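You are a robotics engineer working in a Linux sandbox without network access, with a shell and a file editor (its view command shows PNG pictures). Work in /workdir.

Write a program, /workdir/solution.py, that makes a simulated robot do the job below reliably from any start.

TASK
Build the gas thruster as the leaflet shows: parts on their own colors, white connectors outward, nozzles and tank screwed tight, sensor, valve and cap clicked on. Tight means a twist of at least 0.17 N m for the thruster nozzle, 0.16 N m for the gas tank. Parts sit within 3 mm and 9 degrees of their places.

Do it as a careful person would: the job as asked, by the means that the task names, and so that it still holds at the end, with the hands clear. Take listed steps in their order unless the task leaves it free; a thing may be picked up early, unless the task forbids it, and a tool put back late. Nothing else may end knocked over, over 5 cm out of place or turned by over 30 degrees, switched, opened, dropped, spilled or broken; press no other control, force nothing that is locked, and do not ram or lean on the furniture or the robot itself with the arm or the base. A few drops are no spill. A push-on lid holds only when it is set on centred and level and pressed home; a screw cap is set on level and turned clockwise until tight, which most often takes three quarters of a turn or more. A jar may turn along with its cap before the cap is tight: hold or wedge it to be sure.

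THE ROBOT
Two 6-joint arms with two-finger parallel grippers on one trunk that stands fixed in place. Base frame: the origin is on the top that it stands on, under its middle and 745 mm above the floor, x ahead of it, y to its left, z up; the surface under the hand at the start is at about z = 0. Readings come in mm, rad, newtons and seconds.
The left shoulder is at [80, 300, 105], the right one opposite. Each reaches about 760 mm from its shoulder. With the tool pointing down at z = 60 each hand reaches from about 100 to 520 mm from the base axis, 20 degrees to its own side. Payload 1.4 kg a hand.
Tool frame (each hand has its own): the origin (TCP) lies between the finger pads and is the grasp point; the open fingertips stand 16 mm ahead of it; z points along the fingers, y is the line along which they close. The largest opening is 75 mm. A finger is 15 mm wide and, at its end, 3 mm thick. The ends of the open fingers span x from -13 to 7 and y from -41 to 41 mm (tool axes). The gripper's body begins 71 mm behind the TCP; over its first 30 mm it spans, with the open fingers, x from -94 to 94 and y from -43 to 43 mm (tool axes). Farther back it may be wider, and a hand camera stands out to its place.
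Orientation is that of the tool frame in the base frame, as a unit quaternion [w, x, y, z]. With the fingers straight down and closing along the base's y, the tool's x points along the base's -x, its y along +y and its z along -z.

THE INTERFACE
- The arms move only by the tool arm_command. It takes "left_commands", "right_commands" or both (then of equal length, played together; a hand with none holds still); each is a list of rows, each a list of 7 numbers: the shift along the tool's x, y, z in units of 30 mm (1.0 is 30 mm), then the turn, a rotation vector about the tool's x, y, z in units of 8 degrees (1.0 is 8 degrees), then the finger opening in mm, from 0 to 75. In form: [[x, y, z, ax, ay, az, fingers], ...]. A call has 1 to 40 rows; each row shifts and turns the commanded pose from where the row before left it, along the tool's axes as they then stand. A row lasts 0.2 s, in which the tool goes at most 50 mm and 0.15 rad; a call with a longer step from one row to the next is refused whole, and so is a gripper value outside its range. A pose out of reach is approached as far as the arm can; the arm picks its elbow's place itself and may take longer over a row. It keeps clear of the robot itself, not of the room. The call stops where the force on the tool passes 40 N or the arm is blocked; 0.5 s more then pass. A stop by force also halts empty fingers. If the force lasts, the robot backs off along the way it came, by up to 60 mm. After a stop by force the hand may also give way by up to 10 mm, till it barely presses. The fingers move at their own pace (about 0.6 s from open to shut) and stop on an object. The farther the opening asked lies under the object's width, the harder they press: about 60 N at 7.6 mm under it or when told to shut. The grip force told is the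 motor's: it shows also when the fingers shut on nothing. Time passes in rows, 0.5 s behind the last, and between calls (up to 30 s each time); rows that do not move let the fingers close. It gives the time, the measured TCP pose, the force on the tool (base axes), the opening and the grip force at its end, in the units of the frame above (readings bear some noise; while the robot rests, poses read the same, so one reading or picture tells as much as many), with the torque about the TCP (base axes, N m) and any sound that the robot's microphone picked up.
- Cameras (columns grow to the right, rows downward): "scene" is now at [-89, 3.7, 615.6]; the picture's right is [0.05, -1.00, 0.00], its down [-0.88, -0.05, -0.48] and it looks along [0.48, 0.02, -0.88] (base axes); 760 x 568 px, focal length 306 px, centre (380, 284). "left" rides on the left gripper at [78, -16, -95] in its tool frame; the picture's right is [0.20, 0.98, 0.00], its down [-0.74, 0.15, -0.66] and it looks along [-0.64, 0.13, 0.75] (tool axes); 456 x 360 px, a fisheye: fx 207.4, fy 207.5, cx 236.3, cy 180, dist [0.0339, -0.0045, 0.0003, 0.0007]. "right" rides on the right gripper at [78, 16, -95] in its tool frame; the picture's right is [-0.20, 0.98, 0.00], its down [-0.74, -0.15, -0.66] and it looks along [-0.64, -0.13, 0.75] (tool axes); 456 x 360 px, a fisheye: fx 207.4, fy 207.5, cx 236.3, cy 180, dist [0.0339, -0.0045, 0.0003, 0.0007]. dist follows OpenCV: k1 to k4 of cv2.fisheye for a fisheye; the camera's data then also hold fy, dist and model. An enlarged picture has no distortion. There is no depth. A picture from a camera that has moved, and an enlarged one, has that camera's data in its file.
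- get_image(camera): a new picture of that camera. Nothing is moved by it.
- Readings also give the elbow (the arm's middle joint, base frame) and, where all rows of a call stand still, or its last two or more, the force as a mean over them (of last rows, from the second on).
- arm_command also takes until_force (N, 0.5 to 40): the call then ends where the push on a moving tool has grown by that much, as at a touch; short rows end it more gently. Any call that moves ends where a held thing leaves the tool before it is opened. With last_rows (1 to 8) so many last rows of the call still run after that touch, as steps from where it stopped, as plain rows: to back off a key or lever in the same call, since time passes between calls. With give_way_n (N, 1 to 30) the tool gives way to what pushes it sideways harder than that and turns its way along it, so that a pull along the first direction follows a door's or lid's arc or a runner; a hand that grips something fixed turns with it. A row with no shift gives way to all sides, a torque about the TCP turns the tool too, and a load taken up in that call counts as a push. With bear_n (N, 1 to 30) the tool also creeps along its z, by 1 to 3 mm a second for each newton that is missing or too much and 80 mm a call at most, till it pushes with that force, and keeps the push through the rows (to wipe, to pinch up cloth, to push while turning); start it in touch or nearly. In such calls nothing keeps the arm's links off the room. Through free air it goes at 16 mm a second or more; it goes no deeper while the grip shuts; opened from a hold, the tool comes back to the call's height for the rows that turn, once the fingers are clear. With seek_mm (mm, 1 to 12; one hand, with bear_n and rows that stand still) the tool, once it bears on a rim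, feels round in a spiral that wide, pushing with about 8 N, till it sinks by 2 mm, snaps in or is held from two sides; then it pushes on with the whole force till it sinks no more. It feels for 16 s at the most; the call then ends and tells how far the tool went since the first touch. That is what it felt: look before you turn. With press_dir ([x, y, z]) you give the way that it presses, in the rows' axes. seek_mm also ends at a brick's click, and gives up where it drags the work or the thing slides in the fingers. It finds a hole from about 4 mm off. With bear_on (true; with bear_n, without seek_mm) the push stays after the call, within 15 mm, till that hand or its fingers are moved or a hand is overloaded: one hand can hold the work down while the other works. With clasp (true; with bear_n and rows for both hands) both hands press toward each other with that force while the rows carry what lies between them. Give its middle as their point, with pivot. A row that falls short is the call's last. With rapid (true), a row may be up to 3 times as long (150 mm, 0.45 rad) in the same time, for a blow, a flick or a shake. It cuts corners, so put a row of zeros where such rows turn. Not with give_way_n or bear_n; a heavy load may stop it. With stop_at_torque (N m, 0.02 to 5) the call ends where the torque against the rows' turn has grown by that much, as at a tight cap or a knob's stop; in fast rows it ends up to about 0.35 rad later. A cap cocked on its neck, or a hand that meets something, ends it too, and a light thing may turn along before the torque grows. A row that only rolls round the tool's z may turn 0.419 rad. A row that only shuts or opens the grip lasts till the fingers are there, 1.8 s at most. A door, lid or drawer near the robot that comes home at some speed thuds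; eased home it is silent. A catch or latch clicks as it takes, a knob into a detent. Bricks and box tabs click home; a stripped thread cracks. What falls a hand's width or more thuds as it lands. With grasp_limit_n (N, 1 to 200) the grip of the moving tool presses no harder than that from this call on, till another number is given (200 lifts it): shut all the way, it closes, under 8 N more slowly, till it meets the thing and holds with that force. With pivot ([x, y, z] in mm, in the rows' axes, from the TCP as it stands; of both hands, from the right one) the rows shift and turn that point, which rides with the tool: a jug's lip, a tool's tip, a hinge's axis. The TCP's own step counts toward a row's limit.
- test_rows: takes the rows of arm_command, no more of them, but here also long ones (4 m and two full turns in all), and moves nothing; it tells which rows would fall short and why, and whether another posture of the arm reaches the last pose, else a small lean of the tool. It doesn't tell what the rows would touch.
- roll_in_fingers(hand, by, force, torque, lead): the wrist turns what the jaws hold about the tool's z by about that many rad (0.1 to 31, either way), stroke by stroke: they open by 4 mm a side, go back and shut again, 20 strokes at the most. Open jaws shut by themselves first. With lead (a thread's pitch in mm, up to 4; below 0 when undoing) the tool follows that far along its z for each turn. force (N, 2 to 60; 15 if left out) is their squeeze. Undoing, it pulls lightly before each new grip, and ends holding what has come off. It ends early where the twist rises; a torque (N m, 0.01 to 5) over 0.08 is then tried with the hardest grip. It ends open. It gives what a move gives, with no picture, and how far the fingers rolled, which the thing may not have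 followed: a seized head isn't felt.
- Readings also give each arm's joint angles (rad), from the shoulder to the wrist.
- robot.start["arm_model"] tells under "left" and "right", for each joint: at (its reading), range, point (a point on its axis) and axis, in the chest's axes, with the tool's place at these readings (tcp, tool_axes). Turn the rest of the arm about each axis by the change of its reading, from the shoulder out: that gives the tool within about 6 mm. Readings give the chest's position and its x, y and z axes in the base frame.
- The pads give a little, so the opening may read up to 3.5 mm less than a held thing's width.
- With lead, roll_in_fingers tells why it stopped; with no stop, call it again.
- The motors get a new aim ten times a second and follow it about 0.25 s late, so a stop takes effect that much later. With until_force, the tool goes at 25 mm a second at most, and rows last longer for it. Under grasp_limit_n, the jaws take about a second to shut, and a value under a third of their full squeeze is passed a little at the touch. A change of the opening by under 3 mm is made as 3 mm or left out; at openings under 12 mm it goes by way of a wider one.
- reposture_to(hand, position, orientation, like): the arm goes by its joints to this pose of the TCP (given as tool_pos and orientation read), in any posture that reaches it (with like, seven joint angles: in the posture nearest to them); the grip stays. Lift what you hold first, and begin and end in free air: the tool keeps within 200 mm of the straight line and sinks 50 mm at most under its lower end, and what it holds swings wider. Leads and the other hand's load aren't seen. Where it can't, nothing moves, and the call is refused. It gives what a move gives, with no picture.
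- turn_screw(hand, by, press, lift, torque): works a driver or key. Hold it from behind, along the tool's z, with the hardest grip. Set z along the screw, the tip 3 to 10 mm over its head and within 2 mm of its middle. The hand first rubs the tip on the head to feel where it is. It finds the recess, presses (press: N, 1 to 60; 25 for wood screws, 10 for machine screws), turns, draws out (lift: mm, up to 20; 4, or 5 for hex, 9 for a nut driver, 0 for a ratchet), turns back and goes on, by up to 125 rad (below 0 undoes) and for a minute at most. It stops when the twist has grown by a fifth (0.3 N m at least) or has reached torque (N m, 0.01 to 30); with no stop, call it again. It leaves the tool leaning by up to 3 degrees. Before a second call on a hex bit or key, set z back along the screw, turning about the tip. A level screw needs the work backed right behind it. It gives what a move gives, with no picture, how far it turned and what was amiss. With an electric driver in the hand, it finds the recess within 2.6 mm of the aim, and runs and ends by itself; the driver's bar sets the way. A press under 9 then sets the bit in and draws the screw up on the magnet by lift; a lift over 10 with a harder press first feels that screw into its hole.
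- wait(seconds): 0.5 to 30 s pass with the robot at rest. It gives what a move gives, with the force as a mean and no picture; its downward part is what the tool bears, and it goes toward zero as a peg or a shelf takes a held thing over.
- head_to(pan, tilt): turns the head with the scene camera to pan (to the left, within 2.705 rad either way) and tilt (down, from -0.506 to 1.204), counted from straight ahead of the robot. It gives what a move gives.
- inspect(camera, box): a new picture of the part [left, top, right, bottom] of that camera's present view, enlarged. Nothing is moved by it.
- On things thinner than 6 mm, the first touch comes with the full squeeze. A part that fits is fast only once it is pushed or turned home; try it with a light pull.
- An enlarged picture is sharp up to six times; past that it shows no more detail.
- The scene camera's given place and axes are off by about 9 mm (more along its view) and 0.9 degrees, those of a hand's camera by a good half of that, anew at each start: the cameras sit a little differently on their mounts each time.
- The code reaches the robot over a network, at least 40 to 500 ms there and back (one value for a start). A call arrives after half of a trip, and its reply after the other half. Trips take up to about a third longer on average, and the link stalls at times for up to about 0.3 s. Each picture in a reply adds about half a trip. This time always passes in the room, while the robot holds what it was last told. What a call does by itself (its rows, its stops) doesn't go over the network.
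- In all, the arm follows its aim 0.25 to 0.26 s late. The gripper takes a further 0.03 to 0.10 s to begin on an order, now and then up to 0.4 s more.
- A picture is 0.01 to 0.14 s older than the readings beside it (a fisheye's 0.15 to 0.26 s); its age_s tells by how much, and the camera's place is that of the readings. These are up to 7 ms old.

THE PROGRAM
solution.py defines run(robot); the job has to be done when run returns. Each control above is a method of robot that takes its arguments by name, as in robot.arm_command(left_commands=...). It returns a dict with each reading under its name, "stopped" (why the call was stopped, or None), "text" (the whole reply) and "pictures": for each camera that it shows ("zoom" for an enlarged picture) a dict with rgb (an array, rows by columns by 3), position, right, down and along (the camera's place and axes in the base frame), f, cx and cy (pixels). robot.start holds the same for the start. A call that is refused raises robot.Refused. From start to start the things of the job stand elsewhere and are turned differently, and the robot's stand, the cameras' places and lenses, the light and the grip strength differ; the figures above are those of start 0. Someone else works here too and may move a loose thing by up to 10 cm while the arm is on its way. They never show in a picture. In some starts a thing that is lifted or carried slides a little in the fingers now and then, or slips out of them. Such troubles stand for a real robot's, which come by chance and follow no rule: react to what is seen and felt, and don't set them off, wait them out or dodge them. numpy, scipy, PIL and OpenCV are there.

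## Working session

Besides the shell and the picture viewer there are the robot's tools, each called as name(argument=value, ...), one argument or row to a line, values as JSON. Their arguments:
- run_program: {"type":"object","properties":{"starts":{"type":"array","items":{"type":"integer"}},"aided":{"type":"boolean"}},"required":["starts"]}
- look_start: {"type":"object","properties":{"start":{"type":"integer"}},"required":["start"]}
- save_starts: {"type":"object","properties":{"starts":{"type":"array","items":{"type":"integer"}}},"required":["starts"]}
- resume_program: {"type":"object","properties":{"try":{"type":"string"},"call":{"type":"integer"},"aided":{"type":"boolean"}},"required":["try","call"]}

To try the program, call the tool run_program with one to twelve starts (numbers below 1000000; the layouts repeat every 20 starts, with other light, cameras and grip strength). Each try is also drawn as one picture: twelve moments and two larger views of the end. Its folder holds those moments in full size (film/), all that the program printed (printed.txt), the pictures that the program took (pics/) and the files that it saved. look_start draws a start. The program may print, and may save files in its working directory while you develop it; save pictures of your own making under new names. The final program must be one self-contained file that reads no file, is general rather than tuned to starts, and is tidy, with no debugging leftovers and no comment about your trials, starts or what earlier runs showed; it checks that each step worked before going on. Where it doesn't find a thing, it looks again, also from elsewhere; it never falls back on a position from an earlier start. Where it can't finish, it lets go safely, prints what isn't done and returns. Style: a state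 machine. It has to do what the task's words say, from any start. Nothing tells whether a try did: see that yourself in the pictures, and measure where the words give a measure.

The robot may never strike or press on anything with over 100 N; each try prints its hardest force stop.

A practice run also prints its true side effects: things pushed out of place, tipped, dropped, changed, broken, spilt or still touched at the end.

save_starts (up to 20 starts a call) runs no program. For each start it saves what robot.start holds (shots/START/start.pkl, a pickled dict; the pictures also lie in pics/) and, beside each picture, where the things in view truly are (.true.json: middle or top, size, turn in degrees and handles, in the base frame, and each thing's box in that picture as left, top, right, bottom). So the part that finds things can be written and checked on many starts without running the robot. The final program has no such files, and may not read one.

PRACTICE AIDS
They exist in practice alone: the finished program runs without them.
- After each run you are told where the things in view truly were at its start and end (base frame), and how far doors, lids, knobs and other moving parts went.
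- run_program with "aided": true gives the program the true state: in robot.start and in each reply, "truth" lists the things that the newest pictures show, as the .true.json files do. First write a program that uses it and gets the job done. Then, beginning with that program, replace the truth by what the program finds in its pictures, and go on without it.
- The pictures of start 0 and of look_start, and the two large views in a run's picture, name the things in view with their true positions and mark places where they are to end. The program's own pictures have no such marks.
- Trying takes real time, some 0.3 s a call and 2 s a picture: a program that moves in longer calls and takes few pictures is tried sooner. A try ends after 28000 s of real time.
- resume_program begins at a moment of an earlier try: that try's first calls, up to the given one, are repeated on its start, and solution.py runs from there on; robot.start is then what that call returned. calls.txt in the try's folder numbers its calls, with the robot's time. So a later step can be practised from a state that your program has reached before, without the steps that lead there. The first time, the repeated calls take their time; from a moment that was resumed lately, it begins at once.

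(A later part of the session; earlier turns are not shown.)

```bash
cd /workdir; cat src/60_world.py src/65_sighting.py src/70_survey.py
```

```text
# ---------------------------------------------------------------- the world

CELLS = grid(np.arange(-150, 900, 15), np.arange(-960, 961, 15), [0.0])  # of the table


class Thing:
    """The manifold, the leaflet or a part. A loose one has its x, y and yaw in the belief."""

    def __init__(self, world, kind, frame, deviation=40.0, merit=1.0):
        self.world, self.kind, self.merit = world, kind, merit
        self.put(frame, deviation)

    def put(self, frame, deviation):
        self.seat = None  # its pose on the manifold, once it sits there
        self.screwed = 0.0  # how far it has been turned down its thread
        level = frame[:3, 0] if abs(frame[2, 0]) < 0.7 else np.cross(frame[:3, 1], UP)
        place = [frame[0, 3], frame[1, 3], math.atan2(level[1], level[0])]
        self.rest = inverse(self.placed(place, np.eye(4))) @ frame
        self.world.rig.belief.reset(self, place, self.deviation(deviation))

    @property
    def turns(self):
        """Whether it looks different when it is turned on the spot."""
        return not self.kind.round or (self.seat is None and abs(self.rest[2, 2]) < 0.7)

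    def deviation(self, distance):
        return [distance, distance, distance / 40 if self.turns else 1e-6]

    def loosen(self, distance):
        self.world.rig.belief.loosen(self, self.deviation(distance))

    @property
    def doubt(self):
        """How far from where it is believed to be it is looked for."""
        return float(np.clip(6 + 2.5 * self.world.rig.belief.deviation(self)[:2].max(), 12, 30))

    def placed(self, place, rest):
        return upright(place[0], place[1], 0, place[2]) @ rest

    @property
    def holder(self):
        return next((arm for arm in self.world.rig.arms if arm.load is self), None)

    @property
    def frame(self):
        if self.holder:
            return self.holder.tool @ self.holder.grip
        if self.seat is not None:
            return self.world.manifold.frame @ self.seat
        return self.placed(self.world.rig.belief[self], self.rest)

    @property
    def centre(self):
        return carry(self.frame, (0, 0, min(self.kind.height, 30 + self.kind.height / 4) / 2))


class World:
    """What is known of the things on the table."""

    def __init__(self, rig):
        self.rig, self.manifold, self.leaflet, self.parts = rig, None, None, []
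        self.fixtures = [column(48, 0, 40, (-90, 0)), column(30, 0, 700, (-90, 0))]  # the head's pole
        self.bare = np.zeros(len(CELLS), bool)  # the cells in which nothing was seen
        self.seen = []  # points where parts have stood
        self.tumbled = set()  # kinds of which a part may have fallen over
        self.misses = []  # points where a part was not when the hand came for it
        self.snags = []  # poses of the tool with which something went wrong

    @property
    def things(self):
        return [thing for thing in (self.manifold, self.leaflet) if thing] + self.parts

    @property
    def loose_parts(self):
        return [part for part in self.parts if part.seat is None]

    def lacking(self, merit=0.0):
        """The kinds of which not all parts are known, with at least this merit."""
        return {kind for kind, count in KIT.items()
                if sum(part.kind is kind and part.merit > merit for part in self.parts) < count}

    def forget(self, part):
        """Strike out a part that is not where it was; it may have fallen over."""
        self.misses.append(part.centre)
        self.tumbled.add(part.kind)
        self.parts.remove(part)

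    def covers(self, points, margin):
        """Which points lie over the stretch of table between the arms and the kit, or within margin."""
        corners = [arm.chain.foot for arm in self.rig.arms] + self.seen + [thing.centre for thing in self.things]
        planes = ConvexHull(np.array(corners)[:, :2]).equations
        return (points[:, :2] @ planes[:, :2].T + planes[:, 2]).max(1) < margin

    def assembly(self):
        """The manifold with all that sits on it."""
        return Group([(MANIFOLD.shape, np.eye(4))]
                     + [(part.kind.shape, part.seat) for part in self.parts if part.seat is not None])

    def blockers(self, camera, point=None, size=0.0, ignoring=()):
        """What may hide something of that size at a point from a camera; with no point, anything."""
        eye, found = camera.view[:3, 3], []
        for thing in self.things:
            off = thing.centre - eye
            if point is not None:
                off = off - (point - eye) * np.clip(off @ (point - eye) / np.sum((point - eye) ** 2), 0, 1)
            if thing not in ignoring and (point is None or np.linalg.norm(off) < 0.8 * (size + thing.kind.size) + 15):
                found.append((thing.kind.shape, thing.frame))
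        for arm in self.rig.arms:
            found += arm.blockers() if arm is camera else [(Shape([Balls(limb_balls(arm))]), np.eye(4))]
        return found

    def blockers_of(self, camera, thing):
        together = [part for part in self.parts if part.seat is not None] if thing is self.manifold else []
        return self.blockers(camera, thing.centre, thing.kind.size, [thing, *together])

    def bulks(self, ignoring=()):
        return self.fixtures + [bulk.at(thing.frame) for thing in self.things for bulk in thing.kind.bulks
                                if thing not in ignoring and not thing.holder]

    def obstacles(self, arm, ignoring=()):
        bulks = self.bulks(ignoring)
        for other in self.rig.arms:
            if other is not arm:
                balls = arm_balls(other, *other.forward(other.joints[None]), other.opening)[0]
                bulks += [column(r + 20, z - r - 20, z + r + 20, (x, y)) for x, y, z, r in balls if r > 17]
                bulks.append(column(65, 0, 150, other.chain.foot[:2]))
        return bulks

    def observe(self, picture, thing, found):
        """Take a sighting into the belief; gives the thing's pose as that picture has it."""
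        seen = inverse(picture.frame) @ found.frame
        lever = np.eye(6)
        lever[:3, 3:] = -np.cross(np.eye(3), found.frame[:3, 3] - picture.eye)
        noise = np.linalg.inv(found.information + np.diag(spread(1e-4, 1)))
        noise += lever @ np.diag(spread(0.5, 0.12) ** 2) @ lever.T
        if thing is not self.manifold:
            sight = np.concatenate([found.frame[:3, 3] - picture.eye, np.zeros(3)])
            noise += np.outer(sight, sight) * 0.012 ** 2 + np.diag(spread(0.2, 2.5) ** 2)

        def residual(errors, place):
            return difference(picture.locate(errors) @ seen, thing.placed(place, thing.rest))

        if not self.rig.belief.update([picture.camera, thing], residual, noise):
            thing.loosen(40)
            if not self.rig.belief.update([picture.camera, thing], residual, noise, gate=45):
                return None
        picture.frame = picture.locate(picture.camera.errors)
        return picture.frame @ seen


def load_balls(arm):
    """Balls over what the hand holds, in the tool's frame."""
    if arm.load is None:
        return None
    balls = part_balls(arm.load.kind)
    return np.hstack([carry(arm.grip, balls[:, :3]), balls[:, 3:]])


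def arm_balls(arm, tools, points, opening, load=None):
    """For each posture, balls (x, y, z, radius) that fill the arm, its hand and a load's balls."""
    local = hand_balls(opening, arm.mount)
    local = local if load is None else np.vstack([load, local])
    centres = local[:, :3] @ tools[:, :3, :3].transpose(0, 2, 1) + tools[:, None, :3, 3]
    links = [(1, part, 40) for part in (0.3, 0.5, 0.75)] + [(2, part, 46) for part in (0, 0.25, 0.5, 0.75)]
    links += [(3, 0, 42), (3, 1, 42)]
    along = [points[:, joint] * (1 - part) + points[:, joint + 1] * part for joint, part, _ in links]
    centres = np.concatenate([np.stack(along, 1), centres], 1)
    radii = np.concatenate([[radius for *_, radius in links], local[:, 3]])
    return np.concatenate([centres, np.broadcast_to(radii[:, None], (*centres.shape[:2], 1))], 2)


def limb_balls(arm):
    """Balls that fill an arm as it stands, from its foot to its fingers."""
    tools, points = arm.forward(arm.joints[None])
    shoulder, elbow, *wrist = points[0, 1:]
    along = unit(wrist[0] - elbow)
    crook = elbow + 14 * along + 58 * unit(np.cross(along, np.cross(elbow - shoulder, along)))
    corners = np.column_stack([[arm.chain.foot + 30 * UP, shoulder, elbow, crook, *wrist],
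                               (38, 32, 40, 38, 30, 42, 36)])
    links = [np.linspace(first, last, 10) for first, last in zip(corners, corners[1:])]
    return np.vstack([*links, arm_balls(arm, tools, points, arm.reading("finger_gap"))[0, 9:]])


def gaps(arm, joints, opening, obstacles, load=None, horizon=30.0):
    """For each posture, the gaps to the table, to the arm itself and to each obstacle."""
    tools, points = arm.forward(joints)
    balls = arm_balls(arm, tools, points, opening, load)
    centres, radii = balls[..., :3], balls[0, :, 3]
    result = np.full((len(joints), 2 + len(obstacles)), horizon)
    result[:, 0] = (centres[..., 2] - np.where(radii > 2, radii, 0)).min(1)
    shoulder = np.broadcast_to(arm.chain.foot + [[0, 0, 35], [0, 0, 105]], (len(joints), 2, 3))
    own = np.concatenate([shoulder, centres[:, :7]], 1)
    large = np.flatnonzero(radii > 5)[9:]
    apart = np.linalg.norm(centres[:, large, None] - own[:, None], axis=-1) - radii[large, None]
    body = centres[:, -6] - arm.chain.foot
    palm = (tools @ PALM.T)[:, :3].transpose(0, 2, 1) - TRUNK
    palm[..., 2] = np.maximum(palm[..., 2], 0)
    result[:, 1] = np.min([(apart - OWN_RADII).min((1, 2)), np.linalg.norm(palm, axis=-1).min(1) - 126,
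                           corner_distance(np.hypot(body[:, 0], body[:, 1]) - 148, body[:, 2] - 270)], 0)
    middles = (centres.min(0) + centres.max(0)) / 2
    reaches = np.linalg.norm(centres - middles, axis=-1).max(0) + radii + horizon
    for index, bulk in enumerate(obstacles):
        near = bulk.distance(middles) < reaches
        if near.any():
            result[:, 2 + index] = (bulk.distance(centres[:, near]) - radii[near]).min(1)
    return np.minimum(result, horizon)


OWN_RADII = np.array([62, 63, 45, 42, 42, 46, 40, 35, 25])
PALM = np.array([[-38, 0, -54, 1], [17, 0, -76, 1]])  # points of the tool that the robot keeps off its trunk
TRUNK = np.array([-45, 0, 107])


# ---------------------------------------------------------------- sighting known things

WINDOWS = (14, 10, 7, 5, 3, 3)  # pixels within which edges are sought, round by round


def sight(world, picture, thing, radius, tilt=1.0):
    """Fit a thing within radius of where it is believed to be; None if it isn't there."""
    shape = world.assembly() if thing is world.manifold else thing.kind.shape
    blockers, frame, best = world.blockers_of(picture.camera, thing), thing.frame, None
    for turn in (0, 0.06, -0.06, 0.15, -0.15, 0.28, -0.28) if thing.turns else (0,):
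        start, _ = search(picture, shape, nudged(frame, np.array([0, 0, 0, 0, 0, turn])), radius, blockers, 3.0)
        deviation = spread((radius, radius, 1 + 3 * tilt), (tilt, tilt, 5 if thing.turns else 0.01))
        found = fit([picture], shape, start, deviation, blockers, WINDOWS)
        best = found if best is None or found.count > best.count else best
        if best.support > 0.72:
            break
    if thing is not world.manifold and best.support > 0.35:
        best = tell_apart(world, picture, thing, best, blockers)
    return best if best.support > 0.5 and best.count >= 25 else None


def tell_apart(world, picture, part, found, blockers):
    """Try the other ways to lie that look much the same, and take on the one that fits best."""
    kind, middle = part.kind, pose(part.kind.height / 2 * UP)
    if kind not in world.tumbled:
        turns = [] if kind.round else [rotation((0, 0, quarter * math.pi / 2)) for quarter in (1, 2, 3)]
    elif kind.round:
        turns = [] if kind in (FILTER, COLLAR) else [rotation((math.pi, 0, 0))]
    else:
        turns = Rotation.create_group("O").as_matrix()
    best, frame = Fit(found.frame, found.information, found.support + 0.02, found.count), part.frame
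    for change in (middle @ pose(matrix=turn) @ inverse(middle) for turn in turns):
        other = fit([picture], kind.shape, found.frame @ change, spread(2, 1), blockers, WINDOWS[2:])
        other.support *= math.sqrt(max(painted(picture, kind, other.frame, blockers), 0.01)
                                   / max(painted(picture, kind, found.frame, blockers), 0.01)) if kind.round else 1
        if other.support > best.support and (frame @ change)[2, 0] > -0.7 - kind.round:
            best = other
            part.put(frame @ change, 10.0)
    return best


def patch_in_view(picture, kind, frame, blockers=()):
    """The points of a part's tinted surface that a picture should show."""
    points = carry(frame, kind.patch)
    hidden = [shape.hides(place, picture.eye, points, -1.0) for shape, place in [(kind.shape, frame), *blockers]]
    return points[~np.any(hidden, 0)]


def painted(picture, kind, frame, blockers):
    """The share of a part's tinted surface that has its tint in a picture."""
    pixels = picture.project(patch_in_view(picture, kind, frame, blockers))
    return picture.sample(pixels, np.float32(picture.mask(kind.tint))).mean() if len(pixels) else 0.0


def check(world, arm, thing, radius=None, tilt=0.5):
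    """Look at a thing with a hand's camera; gives its pose as seen from there."""
    radius = radius or thing.doubt
    picture = arm.look(thing.centre, min(0.75 * thing.kind.size, 105) + radius)
    found = sight(world, picture, thing, radius, tilt)
    frame = found and world.observe(picture, thing, found)
    if frame is None:
        raise Lost(thing)
    return frame


def check_load(world, arm):
    """Measure how the load sits in the fingers, unless most of it is hidden."""
    part, tool = arm.load, arm.tool
    picture = arm.look(part.centre, 0.7 * part.kind.size + 5)
    picture.frame = arm.true_mount(arm.errors)
    blockers = [(shape, inverse(tool) @ frame) for shape, frame in world.blockers_of(arm, part)]
    centre = pose((0, 0, part.kind.height / 2))
    shape, prior = Group([(part.kind.shape, inverse(centre))]), arm.grip @ centre
    if len(picture.trace(shape, prior, blockers)[0]) < 24:
        return
    deviation, best, rating = spread((1.5, 0.7, 2), (1, 4, 1.5)), None, -np.inf
    for aside, slide, pitch in itertools.product((0, -3, 3), (0, 1.5, 3, 5, 8), (0, -0.07, 0.07)):
        if aside and best.support > 0.65:
            break
        start = nudged(prior, np.array([*(aside, 0, 0) - slide * tool[2, :3], 0, pitch, 0]))
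        found = fit([picture], shape, start, deviation, blockers, WINDOWS[1:], prior)
        value = found.support - 0.02 * np.linalg.norm(difference(found.frame, prior) / deviation)
        best, rating = (found, value) if value > rating else (best, rating)
    if best.support < 0.45:
        raise Trouble(f"the {part.kind.name} does not sit in the fingers as it should")
    arm.grip = best.frame @ inverse(centre)


def check_seat(world, arm, part, seat):
    """Measure how a part sits on its seat; gives its pose on the manifold, or None if it isn't seen there."""
    world.manifold.loosen(4)
    manifold = check(world, arm, world.manifold)
    picture = arm.look(part.centre, 0.75 * part.kind.size + 6)
    home, blockers = manifold @ seat.home, world.blockers_of(arm, part)
    deviation = spread((0.6, 0.6, 4), (2, 2, 5 if part.turns else 0.01))
    fits = [fit([picture], part.kind.shape, shifted(home, height * UP), deviation, blockers, WINDOWS)
            for height in {0, 2, 4, 6, 9, round(part.seat[2, 3] - seat.home[2, 3]), seat.guide}]
    found = max(fits, key=lambda one: one.support * min(one.count, 60))
    return inverse(manifold) @ found.frame if found.support > 0.45 and found.count >= 20 else None


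# ---------------------------------------------------------------- finding things anew

def readings_at(picture, image, points, places):
    """For each place (x, y, yaw): what the image has where these points of a thing there would be."""
    readings = []
    for chunk in np.array_split(places, len(places) // 8000 + 1):
        flat = (points[:, 0] + 1j * points[:, 1]) * np.exp(1j * chunk[:, 2:]) + chunk[:, :1] + 1j * chunk[:, 1:2]
        pixels = picture.project(np.stack(np.broadcast_arrays(flat.real, flat.imag, points[:, 2]), -1))
        readings.append(picture.sample(pixels, image) * picture.shows(pixels)[..., None])
    return np.vstack(readings)


def best_places(rate, places, steps, count):
    """The best of the places that lie apart, each made finer; gives their scores and frames."""
    scores, best = rate(places), []
    for _ in range(count):
        place = places[np.argmax(scores)]
        alike = np.abs(np.column_stack([places[:, :2] - place[:2], wrap(places[:, 2] - place[2])])) < 2.5 * steps
        scores[alike.all(1)] = -np.inf
        for scale in (1, 0.4, 0.15):
            near = place + grid(*[np.linspace(-1, 1, 7)] * 3) * steps * scale
            place = near[np.argmax(rate(near))]
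        best.append((rate(place[None])[0], upright(place[0], place[1], 0, place[2])))
    return sorted(best, key=lambda one: -one[0])


def guess_leaflet(picture, blockers):
    """Where the leaflet stands, by the dark patches on its page; None if it isn't seen."""
    page = np.random.default_rng(0).uniform((0, -205, 5), (0, 205, 295), (400, 3))
    ink = np.any([(page[:, 1] > y0) & (page[:, 1] < y1) & (page[:, 2] > z0) & (page[:, 2] < z1)
                  for y0, y1, z0, z1 in PRINT], 0)
    table = grid([-14], np.arange(-190, 200, 12), [0])
    points, paper = np.vstack([carry(SHEET, page), table]), np.append(~ink, np.zeros(len(table)))
    far = picture.eye + 2000 * picture.rays(grid(*[np.arange(2, side, 4) for side in picture.size]))
    free = ~np.any([shape.hides(frame, picture.eye, far, 8.0) for shape, frame in blockers], 0)
    free = cv2.resize(np.float32(free.reshape(picture.size // 4).T), picture.size)
    grey = np.log(picture.blurred(2).mean(-1) + 20) - np.log(picture.blurred(14).mean(-1) + 20)

    def rate(places):
        values, weights = np.moveaxis(readings_at(picture, np.dstack([np.clip(grey, -0.3, 0.3), free]), points, places), -1, 0)
        values, marks = (weights * (one - (weights * one).sum(1, keepdims=True) / (weights.sum(1, keepdims=True) + 1))
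                         for one in (values, paper))
        return np.sum(unit(values) * unit(marks), 1) * np.sqrt(weights.mean(1))

    places = grid(np.arange(200, 760, 20), np.arange(-600, 600, 20), np.arange(-1.2, 1.25, 0.12))
    bearings = np.arctan2(places[:, 1] - picture.eye[1], places[:, 0] - picture.eye[0])
    score, frame = best_places(rate, places[np.abs(places[:, 2] - bearings) < 0.7], np.array([20, 20, 0.12]), 6)[0]
    if score > 0.48:
        return fit([picture], LEAFLET.shape, frame, spread((10, 10, 0.1), (0.01, 0.01, 2)), blockers, (7, 5, 4, 3))


def guess_manifold(picture):
    """Frames in which the manifold's coloured places fall on their colours, the likeliest first."""
    tints = [BLUE_TINT] * 2 + [GREEN_TINT] * 2 + [RED_TINT, YELLOW_TINT]
    points = np.array([(*place, PLATE_TOP + 3) for place in
                       (*STEMS["blue"], *STEMS["green"], STUDS["cap"], STUDS["sensor"])])
    masks = [cv2.GaussianBlur(np.float32(picture.mask(tint)), (0, 0), 2) for tint in tints]
    anchors = [(picture.on_level(pixel, PLATE_TOP + 3), point) for point, tint in zip(points[:4], tints)
               for pixel in spots(picture, tint, 5)]
    places = np.array([(*(anchor - rotation((0, 0, yaw)) @ point)[:2], yaw) for anchor, point in anchors
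                       for yaw in np.arange(0, math.tau, 0.08)])

    def rate(places):
        return sum(np.sqrt(np.minimum(readings_at(picture, mask, point[None], places)[:, 0, 0], 0.5))
                   for mask, point in zip(masks, points))

    return [frame for _, frame in best_places(rate, places, np.array([8, 8, 0.1]), 4)] if anchors else []


def spots(picture, tint, least):
    """The middles of the spots that have a tint and at least so many pixels."""
    mask = cv2.morphologyEx(picture.mask(tint), cv2.MORPH_CLOSE, np.ones((3, 3)))
    _, _, sizes, middles = cv2.connectedComponentsWithStats(mask)
    return middles[1:][sizes[1:, cv2.CC_STAT_AREA] >= least] + 0.5


@dataclass
class Sighting:
    kind: Kind
    frame: np.ndarray  # resting on the table
    found: Fit
    merit: float


def identify(picture, pixel, kind, rests, blockers):
    """How a part of this kind, resting in one of these ways, best explains a tinted spot."""
    starts = []
    for rest in rests:
        turns = not kind.round or abs(rest[2, 2]) < 0.7
        for yaw in np.arange(16 if turns else 1) * math.tau / 16:
            frame = upright(*picture.on_level(pixel, 10)[:2], 0, yaw) @ rest
            middle = patch_in_view(picture, kind, frame).mean(0)
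            frame = shifted(frame, picture.on_level(pixel, middle[2]) - middle)
            starts.append((*search(picture, kind.shape, frame, 3 + kind.width / 4, blockers), turns))
    sightings = []
    for frame, _, turns in sorted(starts, key=lambda start: -start[1])[:2 + 2 * len(rests)]:
        found = fit([picture], kind.shape, frame, spread(10, (0.5, 0.5, 10 if turns else 0.01)), blockers, (6, 4, 3, 3))
        frame = nudged(frame, difference(found.frame, frame) * (0, 0, 0, 0, 0, 1))
        merit = found.support * min(found.count / 40, 1) * math.sqrt(painted(picture, kind, found.frame, blockers))
        sightings.append(Sighting(kind, frame, found, merit - 0.04 * (frame[2, 2] < 0.7)))
    return max(sightings, key=lambda sighting: sighting.merit)


def examine(world, picture):
    """Take note of the loose parts that an enlarged picture shows."""
    fixed = [(thing.kind.shape, thing.frame) for thing in world.things if thing not in world.loose_parts]
    arms = world.blockers(picture.camera, ignoring=world.things)
    sightings = []
    for kind in KIT:
        rests = resting_poses(kind)[:None if kind in world.tumbled else 1]
        for pixel in spots(picture, kind.tint, 25):
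            point = picture.on_level(pixel, 8)[None]
            if picture.shows(pixel, 20) and within_range(world, point)[0] \
                    and not any(shape.hides(frame, picture.eye, point, 1.0)[0] for shape, frame in fixed):
                sightings.append(identify(picture, pixel, kind, rests, fixed + arms))
    for sighting in sorted(sightings, key=lambda one: -one.merit):
        admit(world, picture, sighting)


def admit(world, picture, sighting):
    """Count a sighting as a part, unless it is poor or something better is known in its place."""
    centre = carry(sighting.frame, (0, 0, min(sighting.kind.height, 30 + sighting.kind.height / 4) / 2))
    worth = sighting.merit - 0.15 * sum(np.linalg.norm(centre - miss) < 20 for miss in world.misses)
    rivals = [part for part in world.loose_parts
              if np.linalg.norm((part.centre - centre)[:2]) < 3 + (part.kind.width + sighting.kind.width) / 2]
    fellows = [part for part in world.parts if part.kind is sighting.kind and part not in rivals]
    if len(fellows) >= KIT[sighting.kind]:
        rivals.append(min(fellows, key=lambda part: part.merit + (part.seat is not None)))
    if worth < 0.42 or any(rival.merit >= worth or rival.seat is not None for rival in rivals):
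        return
    part = Thing(world, sighting.kind, sighting.frame, merit=worth)
    if world.observe(picture, part, sighting.found) is not None:
        world.parts = [other for other in world.parts if other not in rivals] + [part]
        world.seen.append(part.centre)


def within_range(world, points):
    """Which points of the table may hold parts: near the manifold, in reach, and before the wall."""
    reach = np.min([np.linalg.norm(points - arm.chain.foot, axis=1) for arm in world.rig.arms], 0)
    wall = LEAFLET.bulks[-1].at(world.leaflet.frame)
    return (np.linalg.norm(points - world.manifold.centre, axis=1) < 640) & (reach < 800) & (wall.distance(points) > 0)


def note_bare(world, picture, cells):
    """Mark which of these cells show nothing but table."""
    light = np.log(picture.blurred(1.5) + 30)
    slope = np.hypot(*(np.abs(cv2.Sobel(light, cv2.CV_32F, *order)).max(-1) for order in ((1, 0), (0, 1))))
    busy = cv2.dilate(np.float32(slope > 0.3), np.ones((25, 25)))
    world.bare[cells] = picture.sample(picture.project(CELLS[cells]), busy)[:, 0] < 0.5


def sweep(world, camera, unseen, focus):
    """Examine what a camera sees of the unseen cells, from the focus outward; yields after each picture."""
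    view = camera.view
    pixels = [camera.lens.project(carry(inverse(view), CELLS + z * UP)) for z in (0, 40)]
    half = TILE * camera.limits[1] * camera.aspect
    centres = grid(*[np.linspace(side, limit - side, 13) for side, limit in zip(half, camera.limits)])
    holds = np.all([np.all(np.abs(level - centres[:, None]) < half - 9, -1) for level in pixels], 0)
    todo = unseen & holds.any(0)
    for (shape, frame), z in itertools.product(world.blockers(camera), (0, 30)):
        todo[todo] = ~shape.hides(frame, view[:3, 3], CELLS[todo] + z * UP, 10.0)
    order = np.argsort(np.linalg.norm(CELLS - focus, axis=1))
    while todo.any():
        first = order[np.argmax(todo[order])]
        tile = np.argmax(holds[:, first] * (holds & todo).sum(1))
        cells = holds[tile] & todo
        todo &= ~cells
        if cells.sum() >= 10:
            picture = camera.zoom(centres[tile], half[1])
            examine(world, picture)
            note_bare(world, picture, cells)
            unseen &= ~cells
            yield


TILE = 1 / 8  # half the height of an enlarged picture, as a share of the plain view


def find_manifold(world):
    """Look for the manifold with the head; tells whether it is found."""
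    head, known = world.rig.head, world.manifold and world.manifold.frame
    guesses = guess_manifold(head.whole())
    for frame in ([] if known is None else [known]) + guesses:
        if world.manifold is None:
            world.manifold = Thing(world, MANIFOLD, frame)
        world.manifold.put(frame, 40)
        picture = head.look(world.manifold.centre, 135)
        found = sight(world, picture, world.manifold, 20, 2)
        if found and world.observe(picture, world.manifold, found) is not None:
            return True
    if known is None:
        world.manifold = None
    else:
        world.manifold.put(known, 10)
    return False


def find_leaflet(world):
    """Look for the leaflet with the head; tells whether it is found."""
    picture = world.rig.head.whole()
    found = guess_leaflet(picture, world.blockers(picture.camera, ignoring=world.things))
    if found:
        world.leaflet = Thing(world, LEAFLET, upright(*found.frame[:2, 3], 0, yaw_of(found.frame)))
        world.observe(picture, world.leaflet, found)
    return bool(found)
```

```bash
cd /workdir; cat src/80_planning.py src/85_handling.py
```

```text
# ---------------------------------------------------------------- planning

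TOOL_DOWN = pose(matrix=np.diag([-1.0, 1.0, -1.0]))
SPINS = 24  # ways round a round part that are tried
TILT_STEP = 9
TRANSIT = np.array([0.0, -0.1, 1.6, 1.05, math.pi / 2, 0.0])
PARKED = np.array([0.0, -0.4, 1.9, 1.2, math.pi / 2, 0.0])
STROKE_COST = 5.0  # the most that a pose within a screwing stroke may cost
LEG_COST = 5.0  # of setting a part down and taking it anew


@dataclass(frozen=True)
class Grasp:
    """The tool at a part. Angles are in degrees; with a tilt above 0 the camera sinks."""
    kind: Kind
    level: float
    depth: float
    tilt: int
    spin: int
    slant: int = 0  # by so much the closing fingers turn a coil

    @property
    def across(self):
        """Whether the fingers close on a coil's connector."""
        return not self.kind.round and self.spin % 180 != 0

    @property
    def width(self):
        return 33 if self.across else self.kind.width

    @property
    def opening(self):
        return self.width + 12 + abs(self.slant) // 4

    @property
    def point(self):
        return np.array([4.5 * self.across, 0, self.level])

    def frame(self):
        return (upright(*self.point, math.radians(self.spin + self.slant)) @ TOOL_DOWN
                @ pose(matrix=rotation((0, -math.radians(self.tilt), 0))) @ pose((0, 0, -self.depth)))

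    def family(self, lean=0):
        """Grasps of one family hold a part alike."""
        return self.level, self.depth, (self.tilt + lean) % 360, 0 if self.kind.round else self.spin


@functools.cache
def grasps_for(kind, purpose):
    """The grasps with which to "take", "set" down or "fit" a kind of part."""
    spins = range(0, 360, 360 // SPINS if kind.round else 90)
    if purpose == "fit":
        choices = kind.levels[:1 if kind.round else 2], [PADS], range(-36, 46, TILT_STEP), spins
    else:
        slants = (0, -20, 20) if purpose == "take" and not kind.round else (0,)
        choices = kind.levels, [PADS, TIPS], range(-180, 180, TILT_STEP), spins, slants
    return [Grasp(kind, *choice) for choice in itertools.product(*choices)]


@dataclass
class Hold:
    """An arm's way to hold a part at a place."""
    arm: Arm
    grasp: Grasp
    place: np.ndarray
    way: np.ndarray  # the shift that takes the fingers clear
    cost: float
    seat: Seat = None
    stroke: float = 0.0  # how far the part can be turned clockwise from there

    @property
    def tool(self):
        return self.place @ self.grasp.frame

    @property
    def opening(self):
        return self.grasp.opening - (4 if self.seat else 0)


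def find_holds(world, kind, place, purpose, part=None, seat=None):
    """The best hold of each arm and family at a place, which may be that of a part or a seat."""
    grasps = grasps_for(kind, purpose)
    tools = place @ np.array([grasp.frame for grasp in grasps])
    openings = np.array([grasp.opening - (4 if seat else 0) for grasp in grasps])
    usable = (np.abs(tools[:, 2, 1]) < 0.12) & (tools[:, 2, 2] < -0.5)
    top = carry(place, (0, 0, kind.height / 2))[2] + max(kind.height, kind.width) / 2
    ways = 8 * UP - tools[:, :3, 2] * np.minimum(top - tools[:, 2, 3:] + 26, 70)
    if seat:
        ways[:] = max(seat.entry, kind.height - kind.levels[0] + 22) * UP
    tilts, holds = np.degrees(np.arccos(np.clip(-tools[:, 2, 2], -1, 1))), {}
    for arm in world.rig.arms:
        if np.linalg.norm(place[:3, 3] - arm.chain.foot) > 790:
            continue
        costs, obstacles = np.full(len(grasps), np.inf), world.obstacles(arm, [part])
        for opening in set(openings[usable]):
            group = usable & (openings == opening)
            costs[group] = rate_ways(arm, tools[group], ways[group], opening, obstacles)
        for index in np.flatnonzero(np.isfinite(costs)):
            grasp, stroke = grasps[index], 0
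            cost = costs[index] + (tilts[index] / (12 if seat else 30)) ** 1.5 + 2 * grasp.across
            cost += 0.5 * (grasp.level != kind.levels[0]) + 2 * (grasp.depth != PADS) + 3 * (grasp.slant != 0)
            cost += 6 * sum(np.all(np.abs(difference(tools[index], snag)) < spread(12, 12)) for snag in world.snags)
            if seat and seat.pitch:
                ahead = costs[index - index % SPINS + (index - np.arange(1, 15)) % SPINS]
                stroke = int(np.argmin(np.append(ahead < STROKE_COST, False)))
                cost += 16 / stroke + np.mean(ahead[:stroke]) / 2 if stroke > 1 else np.inf
            key = (arm, grasp.family())
            if cost < (holds[key].cost if key in holds else np.inf):
                holds[key] = Hold(arm, grasp, place, ways[index], cost, seat, stroke * math.tau / SPINS)
    return holds


def rate_ways(arm, tools, ways, opening, obstacles):
    """What it costs to move the tool from each pose along its way; infinite where it cannot."""
    costs, live = np.zeros(len(tools)), np.arange(len(tools))
    for part in (0, 1, 0.5):
        poses = tools[live].copy()
        poses[:, :3, 3] += part * ways[live]
        joints, room = arm.solve(poses)
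        live, joints, room = live[room > 0.07], joints[room > 0.07], room[room > 0.07]
        if len(live) == 0:
            break
        gap = gaps(arm, joints, opening, obstacles)
        cost = 0.08 / room + 0.3 * np.maximum(1.1 - joints[:, 2], 0) / (joints[:, 2] - 0.2) * 4
        cost += 3 * np.exp(-np.maximum(gap[:, 1:], 0) / 5).sum(1) + 0.05 * joints[:, 5] ** 2
        costs[live] = np.maximum(costs[live], cost)
        live = live[gap.min(1) > 1.5]
    result = np.full(len(tools), np.inf)
    result[live] = costs[live]
    return result


def free_spots(world):
    """Clear spots on the table that suit the one arm, the other and both."""
    feet = np.array([arm.chain.foot for arm in world.rig.arms])
    points = np.array([(x, y, 10.0) for x in range(100, 640, 30) for y in range(-630, 640, 30)])
    points = points[world.covers(points, 0)]
    room = np.min([bulk.distance(points) for bulk in world.bulks()], 0)
    room = np.minimum(room, cKDTree(CELLS[~world.bare]).query(points)[0] + 15)
    points, room = points[room > 50], room[room > 50]
    awkward = np.abs(np.linalg.norm(points[:, None] - feet, axis=-1) - 400) ** 2 / 300
    spots = []
    for scores in (np.minimum(room, 130) - part for part in (awkward.max(1), *awkward.T) for _ in range(2)):
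        for spot in spots:
            scores[np.linalg.norm(points - spot, axis=1) < 90] = -np.inf
        if np.isfinite(scores).any():
            spots.append(points[np.argmax(scores)])
    return spots


@dataclass
class Leg:
    """A part's next journey: how it is taken, and how it is then fitted or set down."""
    part: Thing
    take: Hold
    leave: Hold
    cost: float = 0.0
    tries: int = 0  # at entering the seat
    snaps: int = 0  # how many had been heard before the last try
    spin: int = None  # the side from which the part counts as held

    def adopt(self, hold):
        """A round part is alike from all sides, so let it count as held from the side that a hold has."""
        if self.part.kind.round:
            turn = (self.take.grasp.spin if self.spin is None else self.spin) - hold.grasp.spin
            hold.arm.grip, self.spin = hold.arm.grip @ upright(0, 0, 0, math.radians(turn)), hold.grasp.spin


def plan_leg(world, seats):
    """The first leg of the cheapest way to bring a part to one of these seats."""
    takes, onward = {}, {}
    for seat in seats:
        ends = onward.setdefault(seat.kind, {})
        for key, hold in find_holds(world, seat.kind, world.manifold.frame @ seat.home, "fit", seat=seat).items():
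            ends[key] = min(ends.get(key, (np.inf,)), (hold.cost, hold), key=lambda end: end[0])
    for part in world.parts:
        if part.kind in onward and part.seat is None:
            takes[part] = find_holds(world, part.kind, part.frame, "take", part)

    def cheapest():
        legs = [Leg(part, hold, onward[part.kind][key][1], hold.cost + onward[part.kind][key][0])
                for part, holds in takes.items() for key, hold in holds.items() if key in onward[part.kind]]
        return min(legs, key=lambda leg: leg.cost, default=Leg(None, None, None, np.inf))

    for lying in (False, True):
        for kind, ends in onward.items():
            least = min((cost for cost, _ in ends.values()), default=np.inf)
            if cheapest().cost > least + LEG_COST + (30 if lying else 4):
                extend_by_stops(find_stops(world, kind, lying), ends)
    if cheapest().part is None:
        raise Trouble(f"no way is found to bring a {seats[0].kind.name} to its place")
    return cheapest()


def plan_regrip(world, part, seat):
    """How to take hold again of a part that is on its seat."""
    holds = find_holds(world, part.kind, part.frame, "fit", part, seat)
    if not holds:
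        raise Trouble(f"the {part.kind.name} cannot be gripped on its seat")
    hold = min(holds.values(), key=lambda one: one.cost)
    return Leg(part, hold, hold)


def plan_stop(world, leg):
    """Where to set down the part of a leg that cannot be gone on with."""
    key = leg.take.arm, leg.take.grasp.family()
    holds = [stop[key] for stop in find_stops(world, leg.part.kind, False) if key in stop]
    return min(holds, key=lambda hold: hold.cost, default=leg.take)


def find_stops(world, kind, lying):
    """For places where a part may be set down, maybe also on its side, the holds that it has there."""
    rests = [np.eye(4)] + lying * resting_poses(kind)[1:2 if kind.round else 3]
    return [find_holds(world, kind, upright(spot[0], spot[1], 0, yaw) @ rest, "set")
            for spot in free_spots(world) for rest in rests
            for yaw in np.arange(1 if kind.round and rest[2, 2] > 0.7 else 6) * math.tau / 6]


def extend_by_stops(stops, onward):
    """Add the holds that lead on by way of setting the part down."""
    for _ in range(3):
        for holds in stops:
            rest = LEG_COST + min((hold.cost + onward[key][0] for key, hold in holds.items() if key in onward),
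                                  default=np.inf)
            for hold, lean in itertools.product(holds.values(), (0, -TILT_STEP, TILT_STEP)):
                key, cost = (hold.arm, hold.grasp.family(lean)), hold.cost + rest + 3 * (lean != 0)
                if cost < onward.get(key, (np.inf,))[0]:
                    onward[key] = cost, hold


def rows_between(arm, first, last):
    """Postures from one to the other, close enough for a row each, easing in and out."""
    probes = first + np.linspace(0, 1, 9)[:, None] * (last - first)
    tools = arm.chain.forward(probes)[0]
    twists = np.array([difference(after, before) for before, after in zip(tools, tools[1:])])
    rows = 8 * max(np.linalg.norm(twists[:, :3], axis=1).max() / 38,
                   np.linalg.norm(twists[:, 3:], axis=1).max() / 0.135, 0.01)
    speeds = np.array([0.5, *np.ones(max(0, math.ceil(rows) - 1)), 0.5])
    return first + (np.cumsum(speeds) / speeds.sum())[:, None] * (last - first)


def escapes(arm, joints):
    """Postures that lie higher and nearer to the arm's foot than this one."""
    tool = arm.forward(joints)[0]
    outward = unit((tool[:3, 3] - arm.chain.foot) * (1, 1, 0))
    poses = [nudged(tool, np.concatenate([rise * UP - back * outward, lean * np.cross(outward, UP)]))
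             for rise, back, lean in ((30, 0, 0), (65, 0, 0), (105, 0, 0), (40, 30, 0.1), (75, 40, 0.25),
                                      (120, 20, 0.4), (110, 110, 0.1), (70, 150, -0.15), (60, -40, 0))]
    postures, room = arm.solve(poses)
    raised = [[joints[0], shoulder, *TRANSIT[2:5], joints[5]] for shoulder in (-0.1, -0.45)]
    return [joints, *postures[room > 0.05], *np.array(raised)]


def plan_path(world, arm, goal):
    """Postures, one a row, that take the arm and its load to the goal clear of everything."""
    obstacles, load = world.obstacles(arm), load_balls(arm)
    opening = max(arm.opening, arm.reading("finger_gap"))
    start = arm.joints
    ends = arm.forward(np.array([start, goal]))[0][:, :3, 3]
    end_gaps = gaps(arm, np.array([start, goal]), opening, obstacles, load)

    def is_free(first, last, margin):
        postures = rows_between(arm, first, last)
        postures = np.vstack([postures, (postures + np.vstack([first, postures[:-1]])) / 2])
        away = np.linalg.norm(arm.forward(postures)[0][:, None, :3, 3] - ends, axis=-1)
        needed = np.minimum((end_gaps - 1.5 + away[..., None] / 8).min(1), margin)
        needed[:, 1] = np.minimum(needed[:, 1], 4)
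        return (gaps(arm, postures, opening, obstacles, load) >= needed).all()

    for margin in (28, 18, 9):
        if is_free(start, goal, margin):
            return rows_between(arm, start, goal)
        outs = [way for way in escapes(arm, start) if is_free(start, way, margin)]
        ins = [way for way in escapes(arm, goal) if is_free(way, goal, margin)]
        routes = [[start, out, back, goal] for out in outs for back in ins]
        for route in sorted(routes, key=lambda stops: np.abs(np.diff(stops, axis=0)[:, :5]).sum()):
            if is_free(route[1], route[2], margin):
                return np.vstack([rows_between(arm, first, last) for first, last in zip(route, route[1:])
                                  if first is not last])
    raise Trouble(f"the {arm.name} arm finds no clear way")


def viewpoints(world, arm, count):
    """Postures, as unlike each other as may be, from which the hand's camera sees the manifold."""
    centre = world.manifold.centre
    toward = centre - arm.chain.foot
    poses = []
    for turn, reach, tilt, lean, roll in itertools.product(
            (-0.6, -0.3, 0, 0.3, 0.6), (190, 260, 330, 400, 470), (0, 0.35, 0.7), (-0.3, 0, 0.3),
            (-1.5, -0.7, 0, 0.7, 1.5)):
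        bearing = math.atan2(toward[1], toward[0]) + turn
        frame = upright(*(arm.chain.foot + reach * heading(bearing))[:2], 135, bearing) @ TOOL_DOWN
        poses.append(frame @ pose(matrix=rotation((0, -tilt, 0)) @ rotation((lean, 0, 0)) @ rotation((0, 0, roll))))
    poses = np.array(poses)
    cameras = poses @ arm.mount
    local = np.einsum("nij,ni->nj", cameras[:, :3, :3], centre - cameras[:, :3, 3])
    distance, pixels = np.linalg.norm(local, axis=1), arm.lens.project(local)
    rim = 207 * 75 / distance
    seen = (np.abs(pixels[:, 0] - 236) + rim < 170) & (pixels[:, 1] - rim > 20) & (pixels[:, 1] + rim < 205)
    seen &= world.covers(poses[:, :3, 3], 40)
    joints, room = arm.solve(poses[seen])
    joints, distance = joints[room > 0.1], distance[seen][room > 0.1]
    clear = gaps(arm, joints, arm.opening, world.obstacles(arm), horizon=40)
    clear = (clear[:, 2:].min(1) > 30) & (clear[:, 1] > 10)
    joints, distance = joints[clear], distance[clear]
    joints = joints[distance < max(330, np.sort(distance)[:25].max())]
    chosen = [joints[np.argmin(distance[distance < max(330, np.sort(distance)[:25].max())])]]
    while len(chosen) < count:
        apart = np.linalg.norm((joints[:, None] - chosen) * (2, 1, 1, 1, 2, 0.7), axis=-1).min(1)
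        chosen.append(joints[np.argmax(apart)])
    return [chosen[0], *sorted(chosen[1:], key=lambda posture: posture[5])]


# ---------------------------------------------------------------- handling

TOUCH = 3.0  # mm by which the aim lies under the tool when it bears lightly on something


def go(world, arm, posture):
    """Take the arm to a posture by a clear way."""
    arm.move(plan_path(world, arm, posture), rest=2)
    arm.aim_known = False
    if np.abs(arm.joints - posture).max() > 0.06:
        raise Trouble(f"the {arm.name} arm fell short")


def travel(world, arm, tool):
    joints, room = arm.solve([tool])
    if room[0] < 0:
        raise Trouble(f"the {arm.name} arm cannot reach that far")
    go(world, arm, joints[0])


def park(world, arm, swing=None):
    """Fold the arm up over its foot, turned outward by swing or about as it stands."""
    posture = PARKED.copy()
    outward = np.sign(arm.chain.foot[1]) * arm.chain.axes[0, 2]
    posture[0] = outward * (np.clip(outward * arm.joints[0], 0, 1.5) if swing is None else swing)
    if np.abs(arm.joints - posture).max() > 0.06:
        go(world, arm, posture)


def vantages(world, thorough):
    """Bring the cameras to one viewpoint after another; yields the camera that is to look."""
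    rig = world.rig
    yield rig.head
    pan, tilt = rig.robot.start["head pan, tilt"]
    near = rig.arms[int((world.manifold.centre[1] if world.manifold else pan) < 0)]
    views = [(0.0, 0.0, 0), (1.5, 0.0, 0), (-0.6, -0.6, 0), (0.7, 0.4, 0)]
    for own, other, turn in views + thorough * [(0.0, 0.0, 0.7), (0.0, 0.0, -0.7), (0.3, -0.3, 0)]:
        for arm in rig.arms:
            park(world, arm, own if arm is near else other)
        rig.head.turn(pan + turn, tilt)
        yield rig.head
        yield from (arm for arm in rig.arms if thorough and arm.calibrated and not turn)


def calibrate(world, arm):
    """Learn an arm's errors from looks at the manifold."""
    seen = 0
    for posture in viewpoints(world, arm, 8):
        try:
            go(world, arm, posture)
            check(world, arm, world.manifold, *((40, 4) if seen < 1 else (20, 2)))
            seen += 1
        except Trouble:
            continue
    if seen < 5:
        raise Lost(world.manifold, f"is not seen well by the {arm.name} hand")
    arm.calibrated = True


def seat_views(world, arm):
    """Yields where the hand is, and then at other viewpoints of the manifold."""
    yield
    for posture in viewpoints(world, arm, 4):
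        go(world, arm, posture)
        yield


def close_on(arm, part, grasp):
    """Shut the fingers on a part; they square it and centre it between them."""
    arm.set_fingers(0)
    if not grasp.width - 5 < arm.reading("finger_gap") < grasp.width + 2:
        raise Lost(part, "did not come between the fingers")
    grip = inverse(arm.tool) @ part.frame @ pose(grasp.point)
    closing = grip[:3, :3] @ heading(math.radians(grasp.spin + 90))
    grip = nudged(grip, np.array([0, -grip[1, 3], 0, *np.cross(closing, (0, 1, 0))]))
    arm.load, arm.grip = part, grip @ pose(-grasp.point)


def take(world, part, hold):
    """Go to a part and grip it."""
    arm = hold.arm
    arm.opening = hold.opening
    travel(world, arm, shifted(hold.tool, hold.way))
    check(world, arm, world.manifold if hold.seat else part)
    if not hold.seat and np.linalg.norm(difference(part.frame, hold.place)[3:]) > 0.4:
        raise Trouble(f"the {part.kind.name} lies another way than it seemed")
    tool = part.frame @ hold.grasp.frame
    if arm.distance(shifted(tool, hold.way)) > 3:
        arm.slide(shifted(tool, hold.way))
    arm.slide(shifted(tool, 0.3 * hold.way))
    arm.slide(tool, 4.0)
    arm.settle(tool)
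    if arm.distance(tool) > 4:
        raise Lost(part, "or something by it is in the way of the fingers")
    close_on(arm, part, hold.grasp)


def lift(world, arm, way):
    """Raise the load from the table: straight up, or the way that the hand came if that is clearer."""
    tool, obstacles = arm.tool, world.obstacles(arm)

    def clearance(shift):
        joints, room = arm.solve([shifted(tool, part * shift) for part in (0.3, 0.6, 1)])
        return gaps(arm, joints, arm.reading("finger_gap"), obstacles, load_balls(arm), 12)[:, 1:].min() \
            if room.min() > 0.04 else -np.inf

    way = max(50 * UP, 30 * UP + way / 2, way, key=clearance)
    arm.slide(shifted(tool, 8 * UP), 4.0)
    arm.slide(shifted(tool, way), 10.0, rest=2)


def let_go(arm, opening):
    """Stop bearing on the load and open the fingers."""
    arm.take_aim()
    arm.load = None
    arm.set_fingers(opening)


def withdraw(arm):
    """Draw the hand back from whatever is near its fingers, as far as the arm can."""
    tool = arm.tool
    for way in (-50 * tool[:3, 2] + 15 * UP, -30 * tool[:3, 2]):
        if tool[2, 3] < 150 and arm.solve([shifted(tool, way)])[1][0] > 0.02:
            return arm.slide(shifted(tool, way))


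def foot_offset(arm, target):
    """Where the load's foot is, from where it would be with the tool at the target."""
    return ((arm.tool - target) @ arm.grip)[:3, 3]


def sink(arm, target, bottom, first=11):
    """Lower the load straight down until it rests, or to bottom; gives its height over the target."""
    for step in itertools.chain([first], itertools.repeat(11, 8)):
        aimed = foot_offset(arm, target)[2] + arm.lead[2]
        drop = min(step, aimed - bottom)
        if drop < 0.5:
            break
        arm.nudge(*[np.array([0, 0, -part, 0, 0, 0]) for part in np.linspace(0, drop, math.ceil(drop / 3) + 1)[1:]])
        if arm.lead[2] < -TOUCH:
            break
    return foot_offset(arm, target)[2]


def set_down(world, hold):
    """Stand or lay the load on the table at a hold's place."""
    arm, part = hold.arm, hold.arm.load
    lowest = carry(hold.tool @ arm.grip, part_balls(part.kind)[:, :3])[:, 2].min() - 2
    tool = shifted(hold.tool, -lowest * UP)
    travel(world, arm, shifted(tool, hold.way))
    arm.slide(shifted(tool, 5 * UP), 6.0)
    sink(arm, tool, -9)
    shift = (arm.tool @ arm.grip - hold.place)[:3, 3] * (1, 1, 0)
    let_go(arm, hold.opening)
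    part.put(shifted(hold.place, shift), 3.0)
    arm.slide(shifted(arm.tool, hold.way), rest=2)
    check(world, arm, part)
```

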